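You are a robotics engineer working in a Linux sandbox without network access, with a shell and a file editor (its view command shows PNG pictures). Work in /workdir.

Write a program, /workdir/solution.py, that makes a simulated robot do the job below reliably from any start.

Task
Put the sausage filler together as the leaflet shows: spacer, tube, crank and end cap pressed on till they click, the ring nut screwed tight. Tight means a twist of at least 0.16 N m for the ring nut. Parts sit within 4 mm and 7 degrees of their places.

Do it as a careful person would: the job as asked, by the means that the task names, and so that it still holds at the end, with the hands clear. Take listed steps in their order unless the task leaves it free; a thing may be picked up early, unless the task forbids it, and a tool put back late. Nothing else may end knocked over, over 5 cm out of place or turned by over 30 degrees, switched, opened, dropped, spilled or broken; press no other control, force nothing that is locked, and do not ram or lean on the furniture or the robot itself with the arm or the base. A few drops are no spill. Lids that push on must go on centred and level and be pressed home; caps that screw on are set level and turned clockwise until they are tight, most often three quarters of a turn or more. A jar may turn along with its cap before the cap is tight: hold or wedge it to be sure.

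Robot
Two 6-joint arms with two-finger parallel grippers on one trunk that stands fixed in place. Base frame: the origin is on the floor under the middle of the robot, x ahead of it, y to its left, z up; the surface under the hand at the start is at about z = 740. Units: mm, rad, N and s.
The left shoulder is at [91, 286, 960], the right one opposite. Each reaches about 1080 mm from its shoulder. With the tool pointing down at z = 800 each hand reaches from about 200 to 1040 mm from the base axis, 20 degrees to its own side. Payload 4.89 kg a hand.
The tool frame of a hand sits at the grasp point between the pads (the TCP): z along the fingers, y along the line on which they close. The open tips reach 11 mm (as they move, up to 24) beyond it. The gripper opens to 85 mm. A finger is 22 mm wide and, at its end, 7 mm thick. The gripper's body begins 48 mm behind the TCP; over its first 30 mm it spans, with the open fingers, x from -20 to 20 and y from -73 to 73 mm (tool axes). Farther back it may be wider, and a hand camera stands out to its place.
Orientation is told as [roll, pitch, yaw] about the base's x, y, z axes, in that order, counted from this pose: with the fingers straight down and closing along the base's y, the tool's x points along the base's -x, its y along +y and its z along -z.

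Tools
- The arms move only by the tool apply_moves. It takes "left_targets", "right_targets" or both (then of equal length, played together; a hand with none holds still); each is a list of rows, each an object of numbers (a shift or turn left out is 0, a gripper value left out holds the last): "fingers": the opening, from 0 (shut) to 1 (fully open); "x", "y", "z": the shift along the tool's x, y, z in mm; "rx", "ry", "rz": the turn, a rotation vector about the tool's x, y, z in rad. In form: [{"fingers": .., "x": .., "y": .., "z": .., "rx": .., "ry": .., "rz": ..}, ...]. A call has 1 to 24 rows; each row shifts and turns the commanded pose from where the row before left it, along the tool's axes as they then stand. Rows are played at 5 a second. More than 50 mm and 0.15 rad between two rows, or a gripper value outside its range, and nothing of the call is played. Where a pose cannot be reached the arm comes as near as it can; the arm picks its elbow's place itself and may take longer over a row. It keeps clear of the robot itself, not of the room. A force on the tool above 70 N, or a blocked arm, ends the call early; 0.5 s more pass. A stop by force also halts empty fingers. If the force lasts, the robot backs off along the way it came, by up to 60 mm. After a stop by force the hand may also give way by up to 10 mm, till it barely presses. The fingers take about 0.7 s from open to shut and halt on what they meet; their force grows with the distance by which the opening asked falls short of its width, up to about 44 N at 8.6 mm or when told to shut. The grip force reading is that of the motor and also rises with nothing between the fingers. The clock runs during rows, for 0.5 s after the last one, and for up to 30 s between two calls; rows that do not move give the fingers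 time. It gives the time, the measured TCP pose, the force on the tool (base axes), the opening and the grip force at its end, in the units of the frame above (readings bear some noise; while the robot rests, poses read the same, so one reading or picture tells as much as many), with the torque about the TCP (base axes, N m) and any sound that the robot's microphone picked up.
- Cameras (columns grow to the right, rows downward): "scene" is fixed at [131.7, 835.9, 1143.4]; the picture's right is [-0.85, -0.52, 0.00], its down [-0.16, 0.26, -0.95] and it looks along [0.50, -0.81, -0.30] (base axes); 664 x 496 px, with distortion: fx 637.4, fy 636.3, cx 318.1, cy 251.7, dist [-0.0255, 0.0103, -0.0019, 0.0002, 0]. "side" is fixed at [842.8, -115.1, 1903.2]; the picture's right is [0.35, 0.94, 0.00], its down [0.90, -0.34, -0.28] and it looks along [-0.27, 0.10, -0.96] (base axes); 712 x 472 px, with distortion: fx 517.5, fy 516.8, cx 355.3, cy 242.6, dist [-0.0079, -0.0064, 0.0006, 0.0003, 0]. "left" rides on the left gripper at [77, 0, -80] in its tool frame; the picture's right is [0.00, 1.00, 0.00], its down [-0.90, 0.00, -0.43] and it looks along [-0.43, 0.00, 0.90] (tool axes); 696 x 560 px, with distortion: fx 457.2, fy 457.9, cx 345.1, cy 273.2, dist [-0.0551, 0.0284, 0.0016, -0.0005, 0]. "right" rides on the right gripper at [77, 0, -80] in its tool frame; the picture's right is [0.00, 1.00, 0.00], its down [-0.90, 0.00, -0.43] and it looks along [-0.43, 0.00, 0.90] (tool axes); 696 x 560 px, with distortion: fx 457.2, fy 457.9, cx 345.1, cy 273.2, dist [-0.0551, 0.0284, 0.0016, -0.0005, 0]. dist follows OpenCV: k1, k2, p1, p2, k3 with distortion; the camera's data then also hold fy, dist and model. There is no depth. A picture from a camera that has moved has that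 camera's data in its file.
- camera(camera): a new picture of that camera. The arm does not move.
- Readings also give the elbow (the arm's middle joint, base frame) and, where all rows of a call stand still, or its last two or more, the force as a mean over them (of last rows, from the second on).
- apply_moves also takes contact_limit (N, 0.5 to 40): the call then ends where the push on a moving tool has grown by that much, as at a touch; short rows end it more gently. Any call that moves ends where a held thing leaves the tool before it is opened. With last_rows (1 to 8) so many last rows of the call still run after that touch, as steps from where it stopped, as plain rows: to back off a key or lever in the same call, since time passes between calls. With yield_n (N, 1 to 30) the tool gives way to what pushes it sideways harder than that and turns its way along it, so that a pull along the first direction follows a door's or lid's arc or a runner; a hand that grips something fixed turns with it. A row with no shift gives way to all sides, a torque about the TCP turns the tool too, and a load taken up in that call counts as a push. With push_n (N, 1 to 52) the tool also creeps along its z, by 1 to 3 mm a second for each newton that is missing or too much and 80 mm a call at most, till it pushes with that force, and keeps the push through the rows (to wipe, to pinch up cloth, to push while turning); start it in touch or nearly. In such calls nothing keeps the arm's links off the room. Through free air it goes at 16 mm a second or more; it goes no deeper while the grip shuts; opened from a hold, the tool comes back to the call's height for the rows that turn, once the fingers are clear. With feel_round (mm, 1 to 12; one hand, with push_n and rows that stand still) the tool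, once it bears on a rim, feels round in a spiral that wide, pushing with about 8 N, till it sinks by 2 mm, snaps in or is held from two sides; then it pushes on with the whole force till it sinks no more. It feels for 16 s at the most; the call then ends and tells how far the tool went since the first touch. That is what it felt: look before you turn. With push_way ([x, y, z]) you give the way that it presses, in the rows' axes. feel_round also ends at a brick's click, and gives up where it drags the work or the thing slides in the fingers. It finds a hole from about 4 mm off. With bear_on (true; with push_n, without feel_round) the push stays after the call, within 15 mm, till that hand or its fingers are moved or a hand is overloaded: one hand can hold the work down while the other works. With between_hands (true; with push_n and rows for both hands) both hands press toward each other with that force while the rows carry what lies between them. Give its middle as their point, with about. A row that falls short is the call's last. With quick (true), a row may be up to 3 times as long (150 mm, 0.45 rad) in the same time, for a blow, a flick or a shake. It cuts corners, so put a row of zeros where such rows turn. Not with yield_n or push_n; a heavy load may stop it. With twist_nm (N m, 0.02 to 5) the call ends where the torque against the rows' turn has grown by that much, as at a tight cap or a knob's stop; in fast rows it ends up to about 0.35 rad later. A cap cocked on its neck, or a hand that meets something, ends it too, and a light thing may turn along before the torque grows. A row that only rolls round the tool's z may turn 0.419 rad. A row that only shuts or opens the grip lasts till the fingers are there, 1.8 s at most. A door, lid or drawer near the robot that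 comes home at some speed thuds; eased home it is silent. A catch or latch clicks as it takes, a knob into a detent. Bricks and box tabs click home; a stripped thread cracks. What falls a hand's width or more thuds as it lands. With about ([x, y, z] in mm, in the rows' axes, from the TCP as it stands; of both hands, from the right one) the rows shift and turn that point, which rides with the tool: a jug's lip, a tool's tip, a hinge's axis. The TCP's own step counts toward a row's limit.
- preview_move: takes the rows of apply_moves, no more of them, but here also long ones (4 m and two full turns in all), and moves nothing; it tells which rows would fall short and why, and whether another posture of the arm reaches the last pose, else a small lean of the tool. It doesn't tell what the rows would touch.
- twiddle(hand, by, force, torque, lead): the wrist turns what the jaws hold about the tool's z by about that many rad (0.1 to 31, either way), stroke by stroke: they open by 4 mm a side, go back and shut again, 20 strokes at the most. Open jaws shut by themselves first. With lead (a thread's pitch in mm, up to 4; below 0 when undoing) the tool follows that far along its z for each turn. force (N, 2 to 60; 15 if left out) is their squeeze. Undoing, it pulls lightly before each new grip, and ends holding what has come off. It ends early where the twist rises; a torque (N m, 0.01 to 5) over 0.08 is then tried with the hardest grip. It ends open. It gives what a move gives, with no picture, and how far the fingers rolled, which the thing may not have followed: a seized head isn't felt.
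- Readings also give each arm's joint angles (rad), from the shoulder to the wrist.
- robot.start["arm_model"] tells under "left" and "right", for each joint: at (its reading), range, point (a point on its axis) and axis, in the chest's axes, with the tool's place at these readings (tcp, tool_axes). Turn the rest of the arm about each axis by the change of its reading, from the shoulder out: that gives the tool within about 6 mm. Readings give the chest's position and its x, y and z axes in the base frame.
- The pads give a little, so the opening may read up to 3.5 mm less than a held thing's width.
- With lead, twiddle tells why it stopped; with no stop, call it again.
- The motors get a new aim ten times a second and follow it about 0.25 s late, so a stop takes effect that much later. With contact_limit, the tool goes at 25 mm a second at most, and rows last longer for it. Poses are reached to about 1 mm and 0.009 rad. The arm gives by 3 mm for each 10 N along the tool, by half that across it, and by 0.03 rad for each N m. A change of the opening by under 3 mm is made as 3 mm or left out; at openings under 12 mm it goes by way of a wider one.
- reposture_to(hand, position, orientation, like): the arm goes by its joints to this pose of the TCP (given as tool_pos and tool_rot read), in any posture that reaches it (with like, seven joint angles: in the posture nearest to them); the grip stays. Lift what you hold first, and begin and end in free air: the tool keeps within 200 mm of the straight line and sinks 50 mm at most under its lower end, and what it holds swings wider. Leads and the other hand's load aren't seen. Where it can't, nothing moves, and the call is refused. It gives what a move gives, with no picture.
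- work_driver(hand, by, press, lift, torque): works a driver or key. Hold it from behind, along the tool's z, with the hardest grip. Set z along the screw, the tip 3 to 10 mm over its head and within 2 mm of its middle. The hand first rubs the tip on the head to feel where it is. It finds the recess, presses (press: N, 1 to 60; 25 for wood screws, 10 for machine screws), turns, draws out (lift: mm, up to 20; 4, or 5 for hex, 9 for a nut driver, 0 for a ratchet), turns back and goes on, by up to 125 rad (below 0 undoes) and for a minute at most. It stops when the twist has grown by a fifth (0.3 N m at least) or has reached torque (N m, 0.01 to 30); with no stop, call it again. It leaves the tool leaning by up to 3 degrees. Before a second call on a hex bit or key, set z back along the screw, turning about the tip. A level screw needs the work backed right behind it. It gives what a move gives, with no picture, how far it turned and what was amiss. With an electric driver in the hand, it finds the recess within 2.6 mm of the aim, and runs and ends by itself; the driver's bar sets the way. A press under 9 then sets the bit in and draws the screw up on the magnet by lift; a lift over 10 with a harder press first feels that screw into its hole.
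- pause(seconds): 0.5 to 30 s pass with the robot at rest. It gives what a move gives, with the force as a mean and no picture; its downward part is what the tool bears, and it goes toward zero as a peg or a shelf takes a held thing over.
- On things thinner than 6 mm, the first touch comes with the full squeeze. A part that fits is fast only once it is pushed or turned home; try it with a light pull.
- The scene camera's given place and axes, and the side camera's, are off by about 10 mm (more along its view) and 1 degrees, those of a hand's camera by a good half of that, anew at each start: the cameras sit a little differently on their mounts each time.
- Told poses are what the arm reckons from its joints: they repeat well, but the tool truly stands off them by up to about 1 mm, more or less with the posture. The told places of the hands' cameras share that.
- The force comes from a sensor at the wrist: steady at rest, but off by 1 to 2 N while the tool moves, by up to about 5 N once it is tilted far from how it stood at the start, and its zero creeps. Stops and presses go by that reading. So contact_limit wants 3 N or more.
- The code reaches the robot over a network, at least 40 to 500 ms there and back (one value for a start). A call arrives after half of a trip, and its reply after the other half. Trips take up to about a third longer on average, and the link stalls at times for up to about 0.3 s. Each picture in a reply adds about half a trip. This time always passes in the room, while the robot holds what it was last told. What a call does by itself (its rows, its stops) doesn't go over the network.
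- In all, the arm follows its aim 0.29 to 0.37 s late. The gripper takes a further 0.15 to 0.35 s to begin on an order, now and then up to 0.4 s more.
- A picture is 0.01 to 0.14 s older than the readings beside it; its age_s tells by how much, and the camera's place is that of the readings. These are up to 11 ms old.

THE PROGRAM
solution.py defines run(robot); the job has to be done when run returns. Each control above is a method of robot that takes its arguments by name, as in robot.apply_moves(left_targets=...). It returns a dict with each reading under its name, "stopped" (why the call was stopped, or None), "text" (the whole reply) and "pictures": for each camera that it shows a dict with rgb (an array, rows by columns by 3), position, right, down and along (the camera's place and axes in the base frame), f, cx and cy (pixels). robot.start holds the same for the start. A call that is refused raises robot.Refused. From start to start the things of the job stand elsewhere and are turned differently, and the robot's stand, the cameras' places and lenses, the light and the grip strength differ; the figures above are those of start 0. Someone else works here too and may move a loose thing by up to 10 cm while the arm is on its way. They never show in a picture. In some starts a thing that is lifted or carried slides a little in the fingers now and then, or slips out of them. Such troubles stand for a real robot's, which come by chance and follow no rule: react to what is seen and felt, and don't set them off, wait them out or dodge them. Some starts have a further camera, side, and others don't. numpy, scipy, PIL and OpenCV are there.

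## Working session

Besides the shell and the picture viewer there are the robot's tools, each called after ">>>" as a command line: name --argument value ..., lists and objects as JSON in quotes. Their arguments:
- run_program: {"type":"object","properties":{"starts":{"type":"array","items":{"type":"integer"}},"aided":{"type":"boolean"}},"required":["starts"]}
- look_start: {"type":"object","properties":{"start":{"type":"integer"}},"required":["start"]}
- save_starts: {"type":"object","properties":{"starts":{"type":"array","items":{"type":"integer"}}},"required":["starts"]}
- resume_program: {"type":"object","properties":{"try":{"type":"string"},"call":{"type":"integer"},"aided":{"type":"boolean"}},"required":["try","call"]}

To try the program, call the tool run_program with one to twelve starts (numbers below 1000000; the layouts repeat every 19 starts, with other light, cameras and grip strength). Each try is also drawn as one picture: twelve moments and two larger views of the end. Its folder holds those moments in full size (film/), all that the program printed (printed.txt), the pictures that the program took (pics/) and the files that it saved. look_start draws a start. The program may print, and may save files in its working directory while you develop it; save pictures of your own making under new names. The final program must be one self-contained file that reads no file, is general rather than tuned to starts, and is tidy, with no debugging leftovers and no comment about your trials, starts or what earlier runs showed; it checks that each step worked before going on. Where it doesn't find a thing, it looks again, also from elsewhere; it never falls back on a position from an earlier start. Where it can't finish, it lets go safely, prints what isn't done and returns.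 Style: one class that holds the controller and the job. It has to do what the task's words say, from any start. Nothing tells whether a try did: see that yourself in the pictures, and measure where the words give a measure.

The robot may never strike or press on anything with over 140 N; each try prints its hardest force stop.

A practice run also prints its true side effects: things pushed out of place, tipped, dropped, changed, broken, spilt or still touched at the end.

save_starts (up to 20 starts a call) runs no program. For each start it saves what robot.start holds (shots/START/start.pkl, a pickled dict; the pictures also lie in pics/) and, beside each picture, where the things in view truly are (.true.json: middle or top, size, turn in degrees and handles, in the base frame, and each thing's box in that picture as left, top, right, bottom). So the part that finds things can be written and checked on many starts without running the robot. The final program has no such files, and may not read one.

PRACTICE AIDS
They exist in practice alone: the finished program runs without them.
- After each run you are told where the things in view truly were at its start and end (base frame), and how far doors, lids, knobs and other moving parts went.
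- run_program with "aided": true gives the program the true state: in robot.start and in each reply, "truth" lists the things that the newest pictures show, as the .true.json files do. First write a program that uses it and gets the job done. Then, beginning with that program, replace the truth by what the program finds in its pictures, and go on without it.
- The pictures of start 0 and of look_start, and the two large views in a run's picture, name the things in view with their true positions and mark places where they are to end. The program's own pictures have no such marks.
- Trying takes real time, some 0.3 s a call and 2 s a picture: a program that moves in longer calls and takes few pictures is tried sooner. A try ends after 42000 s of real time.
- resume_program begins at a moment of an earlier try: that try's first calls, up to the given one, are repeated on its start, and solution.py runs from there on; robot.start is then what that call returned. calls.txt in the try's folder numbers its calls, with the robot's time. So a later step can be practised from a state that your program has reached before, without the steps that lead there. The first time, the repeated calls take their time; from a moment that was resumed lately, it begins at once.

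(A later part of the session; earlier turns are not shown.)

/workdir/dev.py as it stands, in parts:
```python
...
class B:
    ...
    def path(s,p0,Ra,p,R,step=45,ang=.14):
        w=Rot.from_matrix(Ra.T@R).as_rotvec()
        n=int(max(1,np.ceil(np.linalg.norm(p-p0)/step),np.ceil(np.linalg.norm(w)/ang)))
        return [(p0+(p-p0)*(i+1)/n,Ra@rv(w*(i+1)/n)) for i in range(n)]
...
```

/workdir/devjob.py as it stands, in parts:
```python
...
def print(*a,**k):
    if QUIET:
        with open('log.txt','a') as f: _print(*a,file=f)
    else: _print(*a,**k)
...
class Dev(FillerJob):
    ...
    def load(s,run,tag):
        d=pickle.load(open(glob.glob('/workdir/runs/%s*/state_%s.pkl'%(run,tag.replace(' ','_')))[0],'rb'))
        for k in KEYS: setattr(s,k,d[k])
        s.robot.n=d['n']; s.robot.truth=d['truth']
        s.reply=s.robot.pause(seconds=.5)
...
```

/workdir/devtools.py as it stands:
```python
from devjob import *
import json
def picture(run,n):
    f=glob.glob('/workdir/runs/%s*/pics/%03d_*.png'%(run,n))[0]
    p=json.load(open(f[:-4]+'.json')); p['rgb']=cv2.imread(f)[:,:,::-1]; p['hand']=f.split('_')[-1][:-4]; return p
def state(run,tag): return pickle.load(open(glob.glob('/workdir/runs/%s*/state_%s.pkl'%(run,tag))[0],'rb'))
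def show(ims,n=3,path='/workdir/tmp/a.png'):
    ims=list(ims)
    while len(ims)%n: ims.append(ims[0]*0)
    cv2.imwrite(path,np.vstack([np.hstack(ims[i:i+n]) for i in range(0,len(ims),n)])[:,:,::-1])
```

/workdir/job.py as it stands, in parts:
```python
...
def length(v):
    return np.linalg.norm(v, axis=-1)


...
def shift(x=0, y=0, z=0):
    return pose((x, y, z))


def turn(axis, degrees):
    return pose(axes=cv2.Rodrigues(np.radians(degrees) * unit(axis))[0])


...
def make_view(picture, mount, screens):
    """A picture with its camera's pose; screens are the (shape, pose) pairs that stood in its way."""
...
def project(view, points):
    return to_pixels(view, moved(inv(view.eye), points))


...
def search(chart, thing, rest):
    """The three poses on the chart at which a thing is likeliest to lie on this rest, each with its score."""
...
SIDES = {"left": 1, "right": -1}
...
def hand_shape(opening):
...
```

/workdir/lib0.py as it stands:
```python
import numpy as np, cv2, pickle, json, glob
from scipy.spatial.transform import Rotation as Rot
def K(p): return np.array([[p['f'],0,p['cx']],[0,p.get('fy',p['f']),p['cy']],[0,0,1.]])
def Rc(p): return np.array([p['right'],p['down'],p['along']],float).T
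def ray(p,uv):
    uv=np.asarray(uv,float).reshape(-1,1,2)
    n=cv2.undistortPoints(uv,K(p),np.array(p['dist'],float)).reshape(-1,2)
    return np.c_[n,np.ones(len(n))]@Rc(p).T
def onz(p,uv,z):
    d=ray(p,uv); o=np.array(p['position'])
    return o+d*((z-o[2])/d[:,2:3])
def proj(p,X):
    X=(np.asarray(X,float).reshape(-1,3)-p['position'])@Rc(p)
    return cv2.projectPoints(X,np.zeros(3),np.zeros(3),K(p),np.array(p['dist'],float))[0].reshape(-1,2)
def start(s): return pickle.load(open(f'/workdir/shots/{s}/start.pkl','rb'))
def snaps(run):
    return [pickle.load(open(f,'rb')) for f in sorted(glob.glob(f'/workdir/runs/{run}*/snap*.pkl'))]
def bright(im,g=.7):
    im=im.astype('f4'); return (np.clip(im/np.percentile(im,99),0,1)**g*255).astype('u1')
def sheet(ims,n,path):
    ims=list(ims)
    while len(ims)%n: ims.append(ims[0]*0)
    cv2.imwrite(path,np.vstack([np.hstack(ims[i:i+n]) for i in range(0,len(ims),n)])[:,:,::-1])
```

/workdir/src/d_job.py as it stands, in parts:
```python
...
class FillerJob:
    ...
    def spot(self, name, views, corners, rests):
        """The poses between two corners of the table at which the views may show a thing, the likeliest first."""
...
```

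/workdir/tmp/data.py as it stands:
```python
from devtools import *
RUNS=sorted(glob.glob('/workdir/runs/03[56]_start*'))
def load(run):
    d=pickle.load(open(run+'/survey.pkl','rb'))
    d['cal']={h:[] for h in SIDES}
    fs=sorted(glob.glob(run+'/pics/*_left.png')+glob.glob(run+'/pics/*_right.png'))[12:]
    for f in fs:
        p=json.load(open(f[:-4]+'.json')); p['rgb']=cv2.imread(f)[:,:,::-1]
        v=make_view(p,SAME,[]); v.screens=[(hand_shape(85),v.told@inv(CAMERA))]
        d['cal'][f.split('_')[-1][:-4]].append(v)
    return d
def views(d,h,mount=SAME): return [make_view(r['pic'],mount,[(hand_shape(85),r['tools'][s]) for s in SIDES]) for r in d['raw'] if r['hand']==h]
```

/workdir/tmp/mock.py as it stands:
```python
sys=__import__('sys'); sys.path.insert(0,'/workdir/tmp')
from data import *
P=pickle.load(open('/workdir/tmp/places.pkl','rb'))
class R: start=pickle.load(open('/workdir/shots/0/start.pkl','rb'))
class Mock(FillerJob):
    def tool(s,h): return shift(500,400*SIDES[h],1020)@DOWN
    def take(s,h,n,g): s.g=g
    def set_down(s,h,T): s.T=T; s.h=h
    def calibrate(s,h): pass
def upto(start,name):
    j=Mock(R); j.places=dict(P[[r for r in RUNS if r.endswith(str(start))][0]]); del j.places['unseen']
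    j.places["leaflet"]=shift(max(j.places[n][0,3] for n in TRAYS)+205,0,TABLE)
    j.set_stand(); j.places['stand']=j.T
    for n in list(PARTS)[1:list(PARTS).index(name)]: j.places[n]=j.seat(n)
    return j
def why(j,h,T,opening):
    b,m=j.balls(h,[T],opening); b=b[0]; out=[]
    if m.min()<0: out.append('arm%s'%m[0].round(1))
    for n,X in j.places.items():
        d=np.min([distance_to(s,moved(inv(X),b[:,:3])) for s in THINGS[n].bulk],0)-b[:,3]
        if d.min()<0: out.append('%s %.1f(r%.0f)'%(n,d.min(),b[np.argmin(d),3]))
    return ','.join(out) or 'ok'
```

```bash
cd /workdir
grep -E "^!!|GOT|FAILED|spot|truth" runs/047_start53/log.txt | awk '/DROP/{f=1} f' | cut -c1-170 | head -120
```

```text
!! Trouble: DROP ring nut.
  spot0 ring nut 0.84(568,412,759 t0) 0.84(568,412,759 t0) 0.75(570,414,762 t9) 0.63(898,142,769 t100) 0.63(898,142,769 t100) 3s
  spot1 ring nut 0.79(569,412,759 t0) 0.79(569,412,759 t0) 0.48(570,415,763 t12) 0.37(573,415,768 t26) 1s
  truth ring nut [569.0, 413.0, 759.0] yaw 157.0 tilt 0 [744.0, 774.0]
  truth ring nut [568.0, 412.0, 843.0] yaw 157.0 tilt 0 [828.0, 858.0]
GOT ring nut [ 0.1  -0.09  0.56  0.09 -0.75  0.09]
!! Trouble: DROP spacer.
  spot2 spacer 0.78(801,489,752 t0) 0.78(801,489,752 t0) 0.59(802,489,754 t14) 0.54(802,490,763 t44) 0.53(800,489,768 t69) 4s
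  spot3 spacer 0.72(801,489,752 t0) 0.72(801,489,752 t0) 0.57(802,489,754 t8) 0.44(801,488,756 t26) 0.43(802,489,759 t172) 2s
  truth spacer [801.0, 489.0, 752.0] yaw -9.0 tilt 0 [744.0, 760.0]
  truth spacer [801.0, 489.0, 837.0] yaw -10.0 tilt 0 [828.0, 845.0]
GOT spacer [-0.25 -0.23 -0.66 -0.02  0.73 -0.02]
!! Trouble: the tube is not where it was.
  spot4 tube 0.80(692,341,761 t101) 0.75(692,341,761 t101) 0.74(692,340,761 t101) 3s
  spot5 tube 0.80(693,341,761 t101) 0.80(693,341,761 t101) 0.76(693,341,761 t101) 1s
  truth tube [693.0, 342.0, 761.0] yaw 177.0 tilt 101 [724.0, 797.0]
!! Trouble: DROP tube.
  spot6 tube 0.85(737,386,761 t101) 0.84(737,386,761 t101) 0.81(737,386,761 t101) 3s
  spot7 tube 0.80(738,385,761 t101) 0.79(738,385,761 t101) 0.67(737,385,761 t101) 1s
  truth tube [737.0, 386.0, 761.0] yaw -179.0 tilt 101 [723.0, 799.0]
  truth tube [738.0, 386.0, 845.0] yaw -179.0 tilt 101 [807.0, 883.0]
GOT tube [ 1.17 -0.15  0.22 -0.    0.03  0.24]
!! Trouble: DROP lock pin.
  spot8 lock pin 0.70(574,335,754 t90) 0.70(574,335,754 t90) 0.60(573,335,764 t109) 0.57(575,334,753 t77) 0.54(897,551,754 t69) 3s
  spot9 lock pin 0.68(575,335,754 t90) 0.68(575,335,754 t90) 0.60(574,335,760 t101) 0.53(575,334,751 t80) 1s
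  truth lock pin [574.0, 335.0, 757.0] yaw 59.0 tilt 95 [742.0, 771.0]
  truth lock pin [573.0, 336.0, 840.0] yaw 61.0 tilt 95 [826.0, 854.0]
GOT lock pin [ 1.25 -0.24 -0.69 -0.27 -3.53 -0.49]
!! Trouble: the fingers did not get round the auger.
  spot10 auger 0.51(871,592,773 t114) 0.47(883,579,757 t90) 0.47(883,579,757 t90) 0.46(854,635,775 t111) 0.45(850,616,789 t137) 4s
  spot11 auger 0.40(894,584,757 t90) 0.40(894,584,757 t90) 0.40(898,592,760 t76) 0.37(892,590,776 t60) 0.37(904,605,774 t60) 3s
  spot12 auger 0.38(876,622,775 t59) 0.37(874,631,759 t74) 0.36(888,603,786 t46) 0.36(891,629,788 t45) 0.36(887,667,787 t136) 3s
  spot13 auger 0.41(918,566,772 t60) 0.36(910,556,760 t75) 0.36(925,552,785 t45) 0.36(905,563,788 t134) 0.36(920,554,790 t136) 3s
  spot14 auger 0.51(895,582,757 t90) 0.51(895,582,757 t90) 0.49(835,631,788 t135) 0.42(898,82,757 t90) 0.42(898,82,757 t90) 5s
  spot15 auger 0.38(894,590,774 t60) 0.35(932,614,770 t105) 0.35(884,613,774 t59) 0.35(878,604,757 t90) 0.35(878,604,757 t90) 4s
  spot16 auger 0.37(848,613,780 t120) 0.36(874,621,775 t60) 0.36(853,614,769 t107) 0.36(862,663,786 t136) 0.35(869,611,779 t119) 4s
  spot17 auger 0.35(941,110,777 t62) 0.31(894,101,770 t105) 0.29(909,47,757 t90) 0.29(909,47,757 t90) 0.28(907,77,757 t90) 3s
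  spot18 auger 0.32(593,-38,787 t134) 0.31(860,-213,787 t48) 0.30(861,-125,788 t46) 0.29(504,-185,789 t137) 0.28(860,-227,787 t48) 4s
  spot19 auger 0.34(610,-26,757 t90) 0.34(610,-26,757 t90) 0.29(616,-50,757 t90) 0.29(616,-50,757 t90) 0.27(610,-23,760 t78) 4s
  spot20 auger 0.28(896,-198,771 t103) 0.25(891,-182,770 t107) 0.25(879,-180,768 t100) 0.24(897,-194,791 t135) 0.24(873,-198,787 t135) 3s
!! Trouble: the auger is nowhere to be seen.
  spot21 auger 0.53(887,581,757 t90) 0.53(887,581,757 t90) 0.47(873,600,757 t90) 0.47(873,600,757 t90) 0.46(878,570,787 t135) 4s
  spot22 auger 0.39(894,589,774 t60) 0.38(909,557,788 t135) 0.36(877,605,757 t90) 0.36(877,605,757 t90) 0.36(905,568,788 t134) 3s
  spot23 auger 0.39(905,599,760 t75) 0.38(900,590,757 t90) 0.38(900,590,757 t90) 0.37(909,558,788 t132) 0.37(905,573,788 t136) 3s
  spot24 auger 0.39(920,553,780 t119) 0.38(912,550,760 t75) 0.38(924,551,786 t44) 0.37(918,553,790 t136) 0.36(902,544,787 t45) 3s
  spot25 auger 0.47(872,588,774 t114) 0.45(876,601,757 t90) 0.45(876,601,757 t90) 0.45(878,570,787 t135) 0.45(891,578,757 t90) 5s
  spot26 auger 0.39(896,581,757 t90) 0.39(896,581,757 t90) 0.38(893,590,775 t60) 0.38(899,592,760 t75) 0.38(910,567,789 t44) 3s
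  spot27 auger 0.41(924,550,785 t43) 0.39(913,552,760 t75) 0.38(920,552,780 t120) 0.36(910,553,757 t90) 0.36(910,553,757 t90) 3s
  spot28 auger 0.31(866,93,779 t118) 0.28(892,85,786 t140) 0.27(863,87,788 t136) 0.24(894,91,789 t136) 0.24(871,83,773 t60) 2s
  spot29 auger 0.41(641,13,786 t126) 0.40(863,-160,786 t45) 0.34(655,-84,789 t134) 0.29(862,-100,788 t43) 0.28(878,-206,787 t45) 4s
  spot30 auger 0.38(611,28,757 t90) 0.38(611,28,757 t90) 0.29(642,5,787 t43) 0.29(653,9,761 t72) 0.27(656,9,759 t73) 3s
  spot31 auger 0.25(873,-191,789 t134) 0.23(899,-165,790 t134) 0.22(894,-168,789 t141) 0.21(882,-195,774 t61) 0.20(879,-200,786 t46) 3s
  spot32 auger 0.28(621,-92,757 t90) 0.28(621,-92,757 t90) 0.27(640,-63,757 t90) 0.27(640,-63,757 t90) 0.26(656,-61,757 t90) 4s
!! Trouble: the auger is nowhere to be seen.
  spot33 auger 0.54(871,592,773 t114) 0.46(883,579,757 t90) 0.46(883,579,757 t90) 0.46(850,616,788 t137) 0.45(892,581,766 t67) 5s
  spot34 auger 0.40(901,589,757 t90) 0.40(901,589,757 t90) 0.40(899,592,760 t76) 0.38(904,605,774 t61) 0.37(890,587,775 t60) 3s
  spot35 auger 0.38(887,615,774 t59) 0.38(886,624,787 t45) 0.37(890,589,775 t61) 0.36(872,621,770 t105) 0.36(890,633,786 t133) 3s
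  spot36 auger 0.39(914,551,759 t76) 0.35(930,557,774 t59) 0.35(929,516,757 t90) 0.35(929,516,757 t90) 0.35(913,547,786 t46) 3s
  spot37 auger 0.54(894,582,757 t90) 0.54(894,582,757 t90) 0.48(883,580,757 t90) 0.48(883,580,757 t90) 0.45(897,83,757 t90) 5s
  spot38 auger 0.39(897,582,757 t90) 0.37(889,585,773 t61) 0.36(882,616,776 t61) 0.36(924,594,790 t134) 0.36(896,620,774 t60) 3s
  spot39 auger 0.33(878,95,778 t115) 0.32(909,48,757 t90) 0.32(909,48,757 t90) 0.31(911,66,757 t90) 0.31(911,66,757 t90) 3s
  spot40 auger 0.27(470,487,789 t136) 0.25(499,447,786 t46) 0.24(466,461,788 t138) 0.23(471,425,788 t136) 0.23(499,461,787 t46) 2s
  spot41 auger 0.38(642,4,787 t41) 0.32(591,-35,787 t135) 0.32(860,-210,788 t48) 0.29(859,-219,787 t48) 0.29(504,-176,789 t135) 3s
  spot42 auger 0.29(655,6,759 t74) 0.29(617,-26,757 t90) 0.28(643,4,785 t44) 0.25(650,19,771 t63) 0.24(648,-3,757 t90) 3s
  spot43 auger 0.33(606,-24,762 t79) 0.33(611,-31,757 t90) 0.33(611,-31,757 t90) 0.28(608,-10,757 t90) 0.28(608,-10,757 t90) 4s
  spot44 auger 0.26(891,-182,770 t106) 0.25(874,-228,769 t105) 0.25(878,-177,769 t102) 0.23(895,-183,788 t141) 0.23(897,-195,791 t136) 3s
!! Trouble: the auger is nowhere to be seen.
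  spot45 auger 0.53(887,581,757 t90) 0.53(887,581,757 t90) 0.51(892,578,757 t90) 0.51(892,578,757 t90) 0.45(886,586,789 t134) 5s
  spot46 auger 0.38(902,588,757 t90) 0.38(902,588,757 t90) 0.38(894,589,774 t60) 0.37(910,556,788 t134) 0.37(902,566,788 t135) 3s
  spot47 auger 0.39(900,590,757 t90) 0.39(900,590,757 t90) 0.38(906,581,779 t122) 0.38(904,604,775 t60) 0.36(917,551,787 t45) 3s
  spot48 auger 0.39(899,557,789 t135) 0.37(932,560,772 t59) 0.36(928,518,757 t90) 0.36(928,518,757 t90) 0.34(918,547,788 t135) 3s
  spot49 auger 0.48(893,578,757 t90) 0.48(893,578,757 t90) 0.46(874,601,757 t90) 0.46(874,601,757 t90) 0.46(887,587,789 t134) 4s
  spot50 auger 0.38(896,583,757 t90) 0.38(893,590,774 t60) 0.38(909,575,772 t107) 0.36(916,596,768 t106) 0.36(876,603,757 t90) 3s
  spot51 auger 0.41(898,583,757 t90) 0.41(898,583,757 t90) 0.39(913,564,787 t133) 0.36(902,604,774 t59) 0.35(924,601,790 t134) 3s
  spot52 auger 0.42(610,20,757 t90) 0.42(610,20,757 t90) 0.42(622,-11,757 t90) 0.42(622,-11,757 t90) 0.39(622,-23,757 t90) 3s
  spot53 auger 0.39(863,-158,787 t45) 0.30(878,-201,787 t45) 0.29(659,-85,790 t134) 0.29(862,-103,787 t47) 0.24(875,-198,788 t133) 4s
  spot54 auger 0.24(873,-191,789 t134) 0.22(899,-163,790 t135) 0.19(861,-186,788 t46) 0.19(861,-166,786 t46) 0.18(878,-194,787 t45) 2s
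  spot55 auger 0.26(909,-197,768 t107) 0.24(876,-195,789 t130) 0.24(874,-170,768 t103) 0.23(908,-193,775 t59) 0.23(905,-180,788 t136) 3s
!! Trouble: the auger is nowhere to be seen.
  spot56 auger 0.52(871,592,774 t115) 0.50(890,583,757 t90) 0.50(890,583,757 t90) 0.48(878,602,757 t90) 0.48(878,602,757 t90) 6s
  spot57 auger 0.41(898,591,760 t75) 0.40(892,583,757 t90) 0.40(892,583,757 t90) 0.39(891,589,775 t59) 0.38(904,562,786 t137) 4s
  spot58 auger 0.39(891,589,776 t60) 0.38(885,624,787 t45) 0.36(884,602,757 t90) 0.36(884,602,757 t90) 0.35(888,607,779 t122) 4s
  spot59 auger 0.38(913,550,761 t75) 0.36(920,556,789 t136) 0.36(880,491,755 t88) 0.36(880,491,755 t88) 0.35(904,549,774 t60) 4s
  spot60 auger 0.52(895,582,757 t90) 0.52(895,582,757 t90) 0.48(876,603,757 t90) 0.48(876,603,757 t90) 0.47(885,580,757 t90) 6s
  spot61 auger 0.38(896,581,757 t90) 0.38(896,581,757 t90) 0.37(892,590,774 t60) 0.36(907,569,789 t134) 0.35(892,600,778 t120) 4s
  spot62 auger 0.29(506,452,786 t44) 0.28(498,419,787 t45) 0.26(498,421,774 t59) 0.25(510,486,775 t59) 0.24(498,433,787 t46) 3s
  spot63 auger 0.36(504,333,759 t75) 0.35(503,314,759 t73) 0.31(504,323,759 t75) 0.30(536,352,792 t43) 0.30(496,333,768 t106) 4s
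  spot64 auger 0.35(854,-162,792 t48) 0.31(591,-35,787 t135) 0.29(503,-186,789 t138) 0.29(856,-98,786 t45) 0.27(862,-225,786 t47) 5s
  spot65 auger 0.24(893,-171,790 t139) 0.24(872,-192,788 t136) 0.23(859,-194,789 t134) 0.23(879,-197,775 t59) 0.20(861,-195,787 t45) 3s
  spot66 auger 0.34(606,-23,762 t79) 0.29(608,-51,757 t90) 0.29(608,-51,757 t90) 0.27(609,-10,757 t90) 0.27(609,-10,757 t90) 4s
!! Trouble: the auger is nowhere to be seen.
FAILED auger
!! Trouble: DROP end cap.
  spot67 end cap 0.76(557,-479,751 t90) 0.76(557,-479,751 t90) 0.61(557,-480,752 t104) 0.56(556,-480,749 t180) 0.56(556,-480,749 t180) 2s
  spot68 end cap 0.79(557,-480,751 t90) 0.79(557,-480,751 t90) 0.74(557,-480,751 t90) 0.50(558,-481,752 t73) 0.47(557,-482,751 t114) 2s
  truth end cap [558.0, -480.0, 751.0] yaw 21.0 tilt 90 [738.0, 764.0]
  truth end cap [575.0, -498.0, 833.0] yaw 12.0 tilt 0 [824.0, 842.0]
GOT end cap [ 0.34  0.64  0.38  0.34 -0.48  0.33]
!! Trouble: DROP thrust collar.
  spot69 thrust collar 0.83(622,-412,746 t178) 0.82(622,-412,746 t0) 0.82(622,-412,746 t0) 0.74(623,-412,747 t164) 0.73(623,-412,747 t16) 2s
  spot70 thrust collar 0.73(623,-412,744 t179) 0.72(623,-412,746 t0) 0.72(623,-412,746 t0) 0.60(623,-411,745 t169) 0.59(623,-411,745 t10) 1s
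  truth thrust collar [624.0, -412.0, 745.0] yaw 17.0 tilt 0 [740.0, 751.0]
!! Trouble: the thrust collar can't be taken as it has to be.
!! Trouble: the thrust collar can't be taken as it has to be.
!! Trouble: the thrust collar can't be taken as it has to be.
!! Trouble: the thrust collar can't be taken as it has to be.
!! Trouble: the thrust collar can't be taken as it has to be.
FAILED thrust collar
!! Trouble: DROP crank.
  spot71 crank 0.61(644,-52,754 t80) 0.52(620,-38,752 t86) 0.50(884,-191,753 t131) 0.44(680,-94,780 t42) 0.44(647,-61,780 t44) 10s
  spot72 crank 0.36(653,-58,771 t45) 0.35(653,-57,770 t61) 0.35(650,-56,767 t59) 0.34(667,-59,773 t43) 0.34(646,-55,768 t61) 9s
  spot73 crank 0.37(889,-180,772 t38) 0.34(925,-161,768 t61) 0.33(923,-153,772 t51) 0.33(922,-160,771 t50) 0.30(910,-184,794 t56) 9s
  spot74 crank 0.43(645,-54,767 t55) 0.43(657,-94,772 t46) 0.43(669,-56,770 t43) 0.41(655,-62,773 t43) 0.40(646,-94,771 t46) 9s
  spot75 crank 0.78(694,-579,752 t86) 0.55(644,-52,752 t86) 0.44(878,-210,755 t134) 0.44(641,-58,773 t47) 0.44(681,-94,779 t42) 10s
  spot76 crank 0.76(694,-579,752 t86) 0.72(694,-580,752 t86) 0.65(694,-579,752 t86) 0.50(694,-579,759 t87) 0.38(691,-589,760 t90) 8s
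  truth crank [695.0, -578.0, 752.0] yaw 129.0 tilt 86 [735.0, 768.0]
  truth crank [653.0, -563.0, 855.0] yaw -173.0 tilt 0 [825.0, 885.0]
GOT crank [ 0.39  1.35  0.61  4.48 -0.18 -5.09]
!! Trouble: DROP pusher.
  spot77 pusher 0.39(606,-28,761 t91) 0.33(867,-208,783 t136) 0.32(875,-194,782 t44) 0.30(872,-207,785 t44) 0.29(861,-219,782 t42) 3s
```

```bash
cd /workdir && cat > brief.py <<'E'
"""Short account of a run's log: troubles, finds against truth, results."""
import sys,glob,re
for pat in sys.argv[1:]:
  for f in sorted(glob.glob('/workdir/runs/%s*/log.txt'%pat)):
    out=[]; L=open(f).read().split('\n'); on=False; ns=0; last=''
    for i,l in enumerate(L):
        if 'saved take_stock' in l: on=True
        if l.startswith('!!'): out.append(l[3:].replace('Trouble: ','').replace('the ',''))
        elif l.startswith('  spot'): ns+=1; last=l
        elif on and l.startswith('  found'):
            t=L[i+1] if L[i+1].startswith('  truth') else ''
            m=re.search(r'spot(\d+) .*? (0\.\d+\(.*?\))',last); tt=re.search(r'(\[.*?\]).*tilt (\d+)',t)
            out.append('<%dx #%s %s%s>'%(ns,m[1],m[2],' true %s t%s'%(tt[1].replace('.0','').replace(' ',''),tt[2]) if tt else '') if m and ns else '<found>'); ns=0
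        elif 'LAY_ANEW' in l: out.append('lay')
        elif l.startswith(('GOT','FAILED')): out.append(l.split(' [')[0]+'\n  '); ns=0
        elif "'pop" in l: out.append('POP@'+l.split()[0])
    s=[]
    for o in out:
        if s and s[-1][0]==o: s[-1][1]+=1
        else: s.append([o,1])
    print(f.split('/')[-2],' '.join(o+(' x%d'%n if n>1 else '') for o,n in s))
E
python brief.py 047; awk '/TAKE left auger/{f=1} f' runs/047_start53/log.txt | head -8 | cut -c1-220
```

```text
047_start53 DROP ring nut. <2x #1 0.79(569,412,759 t0) true [569,413,759] t0> GOT ring nut
   DROP spacer. <2x #3 0.72(801,489,752 t0) true [801,489,752] t0> GOT spacer
   tube is not where it was. <2x #5 0.80(693,341,761 t101) true [693,342,761] t101> DROP tube. <2x #7 0.80(738,385,761 t101) true [737,386,761] t101> GOT tube
   DROP lock pin. <2x #9 0.68(575,335,754 t90) true [574,335,757] t95> GOT lock pin
   fingers did not get round auger. auger is nowhere to be seen. x5 FAILED auger
   DROP end cap. <2x #68 0.79(557,-480,751 t90) true [558,-480,751] t90> lay GOT end cap
   DROP thrust collar. <2x #70 0.73(623,-412,744 t179) true [624,-412,745] t0> lay x4 thrust collar can't be taken as it has to be. lay x4 thrust collar can't be taken as it has to be. lay x4 thrust collar can't be taken as it has to be. lay x4 thrust collar can't be taken as it has to be. lay x4 thrust collar can't be taken as it has to be. FAILED thrust collar
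   lay DROP crank. <6x #76 0.76(694,-579,752 t86) true [695,-578,752] t86> lay GOT crank
   DROP pusher. pusher is nowhere to be seen. <13x #89 0.72(581,-192,765 t82) true [582,-192,765] t82> GOT pusher
   DROP hopper. <2x #91 0.82(757,-349,768 t0) true [759,-349,768] t0> GOT hopper
   DROP barrel. <2x #93 0.71(650,-161,767 t92) true [651,-161,767] t90> lay there is no way to take barrel. lay there is no way to take barrel. lay there is no way to take barrel. lay there is no way to take barrel. lay there is no way to take barrel. FAILED barrel
  
047_start54 DROP ring nut. <2x #1 0.76(646,301,759 t0) true [645,300,759] t0> ring nut is not where it was. <3x #4 0.62(806,615,770 t90) true [601,248,759] t0> ring nut is not where it was. <3x #7 0.77(601,248,759 t0) true [601,248,759] t0> GOT ring nut
   DROP spacer. <2x #9 0.75(793,460,748 t180) true [715,455,820] t17> lay GOT spacer
   tube is not where it was. <2x #11 0.86(738,231,761 t101) true [737,230,761] t101> DROP tube. <2x #13 0.85(759,316,761 t101) true [758,315,761] t101> GOT tube
   DROP lock pin. <2x #15 0.72(600,182,754 t90) true [600,181,757] t95> fingers did not get round lock pin. <2x #17 0.74(600,181,754 t90) true [600,180,757] t95> fingers did not get round lock pin. <2x #19 0.56(600,181,752 t81) true [600,180,757] t95> fingers did not get round lock pin. <2x #21 0.74(600,180,754 t90) true [600,180,757] t95> fingers did not get round lock pin. <2x #23 0.80(601,179,754 t90) true [601,179,757] t95> fingers did not get round lock pin. FAILED lock pin
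   DROP auger. auger is nowhere to be seen. x4 <43x #66 0.59(819,175,761 t90) true [819,173,762] t96> GOT auger
   DROP end cap. <2x #68 0.79(692,-255,753 t180) true [692,-256,753] t0> lay x4 end cap can't be taken as it has to be. lay x4 end cap can't be taken as it has to be. lay x4 end cap can't be taken as it has to be. lay x4 end cap can't be taken as it has to be. lay x4 end cap can't be taken as it has to be. FAILED end cap
   DROP thrust collar. <2x #70 0.78(600,-342,749 t179) true [600,-342,749] t0> lay x2 GOT thrust collar
   lay DROP crank. crank is nowhere to be seen. x5 FAILED crank
   DROP pusher. <2x #132 0.72(612,-419,790 t0) true [594,-446,789] t0> GOT pusher
   DROP hopper. <2x #134 0.75(658,-518,773 t46) true [740,-538,764] t0> GOT hopper
   DROP barrel. barrel is nowhere to be seen. <11x #145 0.60(843,-389,775 t79) true [773,-274,807] t90> GOT barrel
  
#283 t542 TAKE left auger
  fit117 auger share 0.54 d [ 1.07 -5.09 -0.21] [ 0.85 -0.04  0.43] mid [800.18 366.97 766.79] swell -0.000 0.1s
  fit118 auger share 0.48 d [-0.66 -0.1   0.49] [ 0.47 -0.02 -0.37] mid [799.52 366.86 767.49] swell -0.000 0.1s
  #290 t559.0 l 9 {'contact_limit': 7} [806.1, 389.2, 800.7] F [0.9, -0.9, 3.2] T [0.11, 0.07, -0.01] w 50.0 stopped in row 8 (left hand): CONTACT 
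!! Trouble: the fingers did not get round the auger.
#292 t562 FIND auger
#292 t562 SURVEY left
#302 t577 FIND_TUMBLED auger left
```

```bash
cd /workdir && ls runs/047_start54/pics | sed -n '5,8p;$p'; cat > tmp/spots.py <<'E'
from devtools import *
import devjob; job.fit=devjob._fit
class R: start=pickle.load(open('/workdir/shots/0/start.pkl','rb'))
def spots(run): return pickle.load(open(glob.glob('/workdir/runs/%s*/spots.pkl'%run)[0],'rb'))
def view_of(run,r):
    return make_view(picture(run,r['n']),r['mount'],[(hand_shape(r['widths'][h]),r['tools'][h]) for h in SIDES])
def setup(run,i):
    s=spots(run)[i]; j=FillerJob(R); j.places=dict(s['places']); j.fitted=s['fitted']
    return j,s,[view_of(run,r) for r in s['recs']]
def crop(v,p,half=60,size=330):
    c=project(v,np.array([p],float))[0]; r=half*v.f[0]/length(v.eye[:3,3]-p); k=size/2/r
    return cv2.warpAffine(bright(v.image),np.array([[-k,0,size/2+k*c[0]],[0,-k,size/2+k*c[1]]]),(size,size),flags=cv2.INTER_CUBIC)
E
cat > tmp/u1.py <<'E'
from spots import *
ims=[]
for run,i,p,h in (('047_start54',23,(600,180,755),45),('047_start54',68,(692,-255,753),22),('047_start53',68,(557,-480,751),22),('047_start53',93,(650,-161,767),110),('047_start54',66,(819,174,761),80)):
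    j,s,V=setup(run,i); ims+=[crop(v,p,h,260) for v in V[:4]]+[np.zeros((260,260,3),np.uint8)]*(4-len(V))
show(ims,4)
E
./py tmp/u1.py; grep -E "did not get round the lock" -B3 runs/047_start54/log.txt | cut -c1-200 | head -12
```

```text
000_scene.json
000_scene.png
000_side.json
000_side.png
988_right.png
#340 t687 TAKE left lock pin
  fit114 lock pin share 0.77 d [ 0.03 -0.16  0.15] [-0.12 -1.47 -0.66] mid [599.78 181.45 754.15] swell 0.001 0.1s
  fit115 lock pin share 0.77 d [0.32 0.1  1.8 ] [-0.42 -4.5   0.09] mid [600.1  181.55 755.8 ] swell 0.003 0.1s
!! Trouble: the fingers did not get round the lock pin.
--
#367 t738 TAKE left lock pin
  fit116 lock pin share 0.71 d [ 0.36 -0.6   0.29] [-0.26 -2.89 -1.21] mid [600.19 180.19 754.29] swell 0.001 0.1s
  fit117 lock pin share 0.75 d [-0.01  0.8   2.37] [-0.5  -4.72  0.91] mid [600.18 180.99 756.37] swell 0.002 0.1s
!! Trouble: the fingers did not get round the lock pin.
--
#394 t791 TAKE left lock pin
  fit118 lock pin share 0.68 d [-1.21  0.11 -0.08] [-0.06 -0.8   0.02] mid [598.66 180.9  751.62] swell -0.000 0.1sTraceback (most recent call last):
  File "/workdir/tmp/u1.py", line 4, in <module>
    j,s,V=setup(run,i); ims+=[crop(v,p,h,260) for v in V[:4]]+[np.zeros((260,260,3),np.uint8)]*(4-len(V))
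          ~~~~~^^^^^^^
  File "/workdir/tmp/spots.py", line 9, in setup
    return j,s,[view_of(run,r) for r in s['recs']]
                ~~~~~~~^^^^^^^
  File "/workdir/tmp/spots.py", line 6, in view_of
    return make_view(picture(run,r['n']),r['mount'],[(hand_shape(r['widths'][h]),r['tools'][h]) for h in SIDES])
                     ~~~~~~~^^^^^^^^^^^^
  File "/workdir/devtools.py", line 4, in picture
    f=glob.glob('/workdir/runs/%s*/pics/%03d_*.png'%(run,n))[0]
      ~~~~~~~~~~~~~~~~~~~~~~~~~~~~~~~~~~~~~~~~~~~~~~~~~~~~~~^^^
IndexError: list index out of range
```

```bash
cd /workdir && ls runs/047_start54/pics | grep png | sort -n | sed -n '1,12p' | tr '\n' ' '; ls runs/047_start54/pics | grep png | sort -n | tail -3;  ls runs/047_start54/pics | grep -c png; ./py - <<'E'
import pickle
s=pickle.load(open('/workdir/runs/047_start54/spots.pkl','rb'))
print([[r['n'] for r in x['recs']] for x in s[:3]], [r['n'] for r in s[-1]['recs']])
E
grep -c camera runs/047_start54/calls.txt; sed -n 1,4p runs/047_start54/calls.txt | cut -c1-100; df -h /workdir | tail -1; du -sh runs
```

```text
000_left.png 000_right.png 000_scene.png 000_side.png 003_left.png 006_left.png 008_left.png 011_left.png 013_left.png 017_right.png 019_right.png 022_right.png 2048_right.png
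2050_right.png
2057_right.png
770
[[99, 101, 103, 105, 107], [109, 111, 113, 115], [121, 123, 125, 127, 129]] [1960, 1962, 1964, 1966]
766
1 2.1 s apply_moves
2 4.6 s apply_moves
3 4.9 s camera
4 7.8 s apply_moves
/dev/vda        252G  4.1G   78G   6% /
2.5G	runs
```

```bash
cd /workdir && ls runs/047_start54/pics | grep png | sort -n | sed -n '38,56p' | tr '\n' ' '; sed -n '97,101p;$p' runs/047_start54/calls.txt; awk '{print $4}' runs/047_start54/calls.txt | sort | uniq -c; ./py - <<'E'
import glob,os
ns=sorted(int(os.path.basename(f).split('_')[0]) for f in glob.glob('/workdir/runs/047_start54/pics/*.png'))[4:]
cs=[int(l.split()[0]) for l in open('/workdir/runs/047_start54/calls.txt') if 'camera' in l]
d=[a-b for a,b in zip(ns,cs)]; print([(cs[i],d[i]) for i in range(len(d)) if i==0 or d[i]!=d[i-1]][:12])
E
```

```text
103_right.png 105_right.png 108_right.png 112_left.png 114_left.png 123_left.png 126_left.png 128_left.png 130_left.png 132_left.png 135_left.png 137_left.png 139_left.png 141_left.png 144_left.png 146_left.png 148_left.png 150_left.png 153_left.png 97 209.0 s apply_moves
98 212.7 s apply_moves
99 212.9 s camera
100 215.6 s apply_moves
101 215.9 s camera
1982 4504.4 s apply_moves
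   1216 apply_moves
    766 camera
[(3, 0), (5, 1), (9, 2), (14, 3), (18, 4), (22, 5), (24, 6), (28, 7), (32, 8), (34, 9), (37, 10), (39, 11)]
```

```bash
cd /workdir && cat >> devtools.py <<'E'
@functools.cache
def numbering(run):
    d=glob.glob('/workdir/runs/%s*'%run)[0]
    ns=sorted(n for n in (int(os.path.basename(f).split('_')[0]) for f in glob.glob(d+'/pics/*.png')) if n)
    return dict(zip([int(l.split()[0]) for l in open(d+'/calls.txt') if 'camera' in l],ns))
def picture_at(run,call): return picture(run,numbering(run)[call])
E
sed -i "s/picture(run,r\['n'\])/picture_at(run,r['n'])/" tmp/spots.py; ./py tmp/u1.py
```

```text
(no output)
```

View /workdir/tmp/a.png

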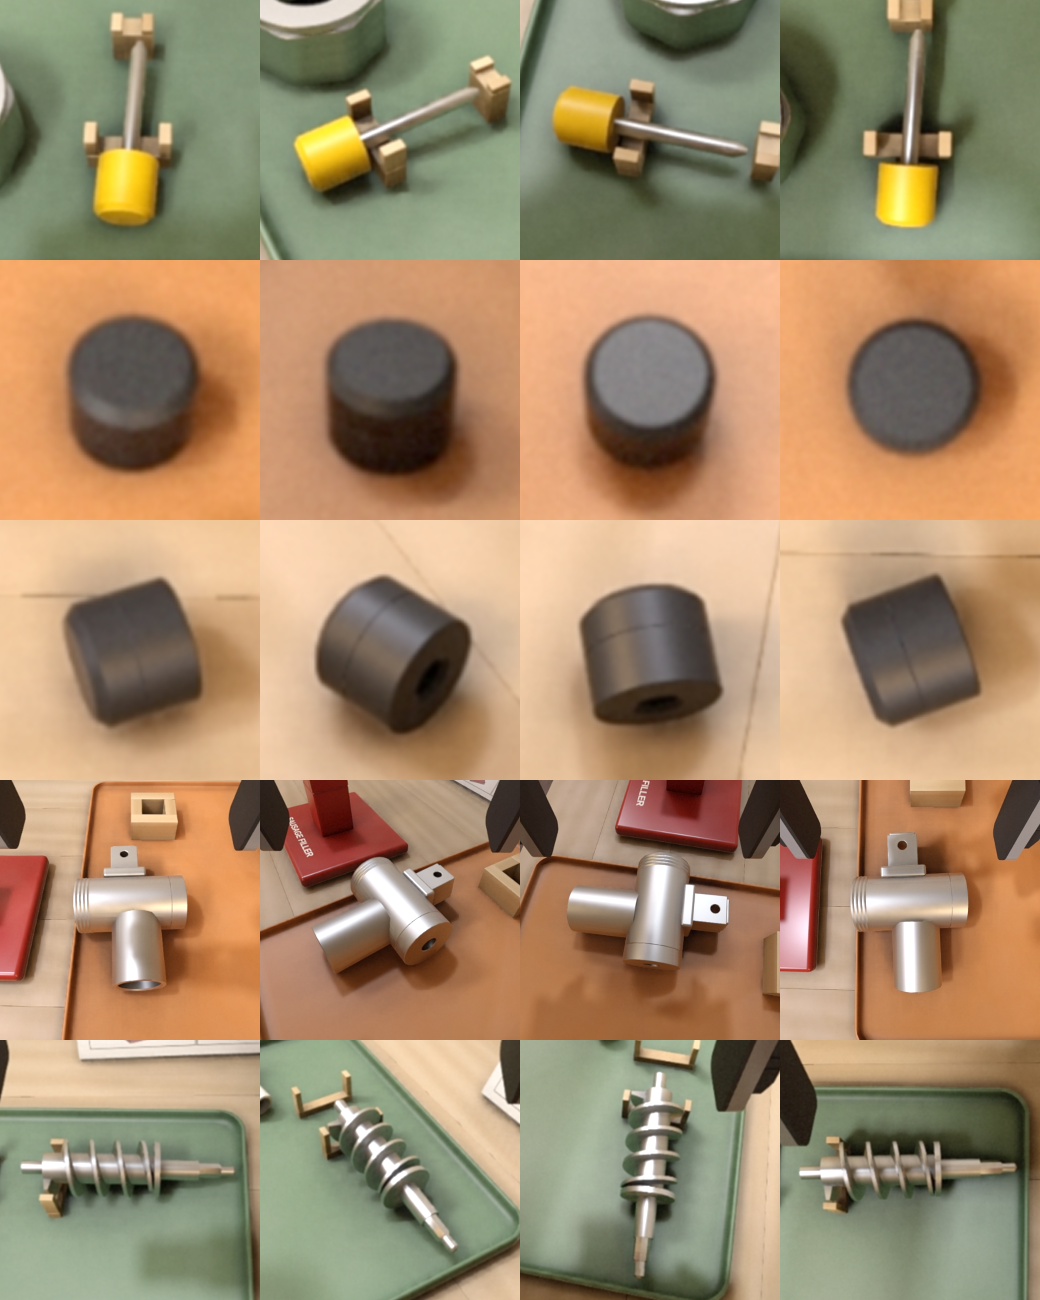

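```bash
cd /workdir && cat > tmp/u2.py <<'E'
from spots import *
from mock import why
class M(FillerJob):
    def tool(s,h): return shift(500,400*SIDES[h],1020)@DOWN
    def seat(s,name): return s.places['stand']@ON_STAND@PARTS[name].seat
s=spots('047_start53')[93]; j=M(R); j.places=dict(s['places']); j.places['barrel']=T=s['best']
for g in PARTS['barrel'].handles:
    if (T@g.tool)[2,2]<-.6: print((T@g.tool)[:3,2], why(j,'right',T@g.tool,g.opening),'|',why(j,'right',T@g.tool@shift(z=-70),g.opening),'| seat',why(j,'right',j.seat('barrel')@g.tool,g.opening))
print()
for n in ('thrust collar','end cap'):
    p=PARTS[n]; g=p.handles[48+48]
    for rank in (0,1):
      for yaw in range(0,360,60):
        T=shift(600,-340,744)@turn(EZ,yaw)@p.rests[rank]; j.places={k:v for k,v in j.places.items() if k not in PARTS or k=='stand'}; j.places[n]=T
        print(n,rank,yaw,(T@g.tool)[:3,2],why(j,'right',shift(z=rank==0)@T@g.tool,g.opening),'|',why(j,'right',T@g.tool@shift(z=-70),g.opening))
E
./py tmp/u2.py | cut -c1-210
```

```text
[ 0.54  0.03 -0.84] orange tray -3.6(r3),barrel -5.1(r11) | ok | seat arm[-1.8 17.2 26.1  6.5  4.9],stand -6.4(r3)
[ 0.04  0.   -1.  ] barrel -1.0(r7) | ok | seat arm[-3.7 19.1 27.8  6.4  5.6],leaflet -16.9(r68),stand -9.0(r7)
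[-0.46 -0.02 -0.89] orange tray -1.3(r3),barrel -1.0(r3) | ok | seat arm[-4.5 19.9 26.1  6.5  6.4],table -79.1(r68),leaflet -85.7(r68),stand -16.0(r11)
[ 0.49 -0.48 -0.73] table -2.3(r3),orange tray -4.0(r3),stand -12.1(r27),barrel -1.4(r3) | ok | seat arm[-3.1 18.5 24.7  7.   4.7],stand -4.5(r3)
[ 0.06 -0.5  -0.87] stand -30.4(r27),barrel -1.0(r3) | ok | seat arm[-4.6 20.  26.1  7.   5.6],stand -6.5(r3)
[-0.37 -0.52 -0.77] table -0.1(r3),orange tray -4.1(r3),stand -27.8(r27),barrel -0.9(r3) | ok | seat arm[-5.3 20.7 24.7  7.   6.6],table -63.0(r68),leaflet -55.2(r68),stand -5.8(r3)
[ 0.58  0.44 -0.68] table -5.4(r3),orange tray -6.1(r7),pusher -13.0(r7) | ok | seat ok
[ 0.61  0.03 -0.79] pusher -11.9(r7) | ok | seat arm[-1.2 16.6 25.4  6.6 11.1]
[ 0.62 -0.38 -0.68] table -5.4(r3),orange tray -6.1(r7),pusher -2.9(r3) | ok | seat arm[-2.  17.4 24.1  7.  11.7]

thrust collar 0 0 [-0.87  0.   -0.5 ] ok | ok
thrust collar 0 60 [-0.43 -0.75 -0.5 ] ok | ok
thrust collar 0 120 [ 0.43 -0.75 -0.5 ] ok | ok
thrust collar 0 180 [ 0.87 -0.   -0.5 ] arm[12.8  2.5  1.   6.9 -0.3],table -5.2(r68) | arm[14.7  0.7 -2.   6.8 -0.2]
thrust collar 0 240 [ 0.43  0.75 -0.5 ] ok | ok
thrust collar 0 300 [-0.43  0.75 -0.5 ] ok | ok
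thrust collar 1 0 [ 0.5   0.   -0.87] ok | ok
thrust collar 1 60 [ 0.25  0.43 -0.87] ok | ok
thrust collar 1 120 [-0.25  0.43 -0.87] ok | ok
thrust collar 1 180 [-0.5   0.   -0.87] arm[ 5.4  9.9 19.2  7.  -0.4] | arm[ 4.3 11.1 20.9  7.  -0.4]
thrust collar 1 240 [-0.25 -0.43 -0.87] ok | ok
thrust collar 1 300 [ 0.25 -0.43 -0.87] ok | ok
end cap 0 0 [-0.87  0.   -0.5 ] ok | ok
end cap 0 60 [-0.43 -0.75 -0.5 ] ok | ok
end cap 0 120 [ 0.43 -0.75 -0.5 ] ok | ok
end cap 0 180 [ 0.87 -0.   -0.5 ] arm[12.9  2.5  0.9  6.9 -0.3],table -4.6(r68) | arm[14.7  0.6 -2.1  6.8 -0.2]
end cap 0 240 [ 0.43  0.75 -0.5 ] ok | ok
end cap 0 300 [-0.43  0.75 -0.5 ] ok | ok
end cap 1 0 [ 0.5   0.   -0.87] ok | ok
end cap 1 60 [ 0.25  0.43 -0.87] ok | ok
end cap 1 120 [-0.25  0.43 -0.87] ok | ok
end cap 1 180 [-0.5   0.   -0.87] arm[ 5.5  9.9 19.   7.  -0.4] | arm[ 4.4 11.  20.8  7.  -0.4]
end cap 1 240 [-0.25 -0.43 -0.87] ok | ok
end cap 1 300 [ 0.25 -0.43 -0.87] ok | ok
```

```bash
cd /workdir && cat > tmp/u3.py <<'E'
from spots import *
S=spots('047_start54')
i1=[i for i,s in enumerate(S) if s['name']=='crank'][0]; i2=[i for i,s in enumerate(S) if s['name']=='barrel'][0]
print(i1,i2,S[i1]['truth'],S[i1]['places']['orange tray'][:3,3])
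ims=[]
for run,i in (('047_start54',i1),('047_start54',i2),('047_start53',77)):
    j,s,V=setup(run,i); ims+=[cv2.resize(bright(v.image)[::-1,::-1],(348,280)) for v in (V[0],V[1],V[2],V[4])]
show(ims,4)
E
./py tmp/u3.py
```

```text
71 135 {'name': 'hand crank', 'centre': [550.0, -278.0, 756.0], 'size': [96.0, 24.0, 60.0], 'yaw': -76.0, 'tilt': 86, 'foot_top_z': [739.0, 772.0]} [ 685.18 -330.93  740.  ]
```

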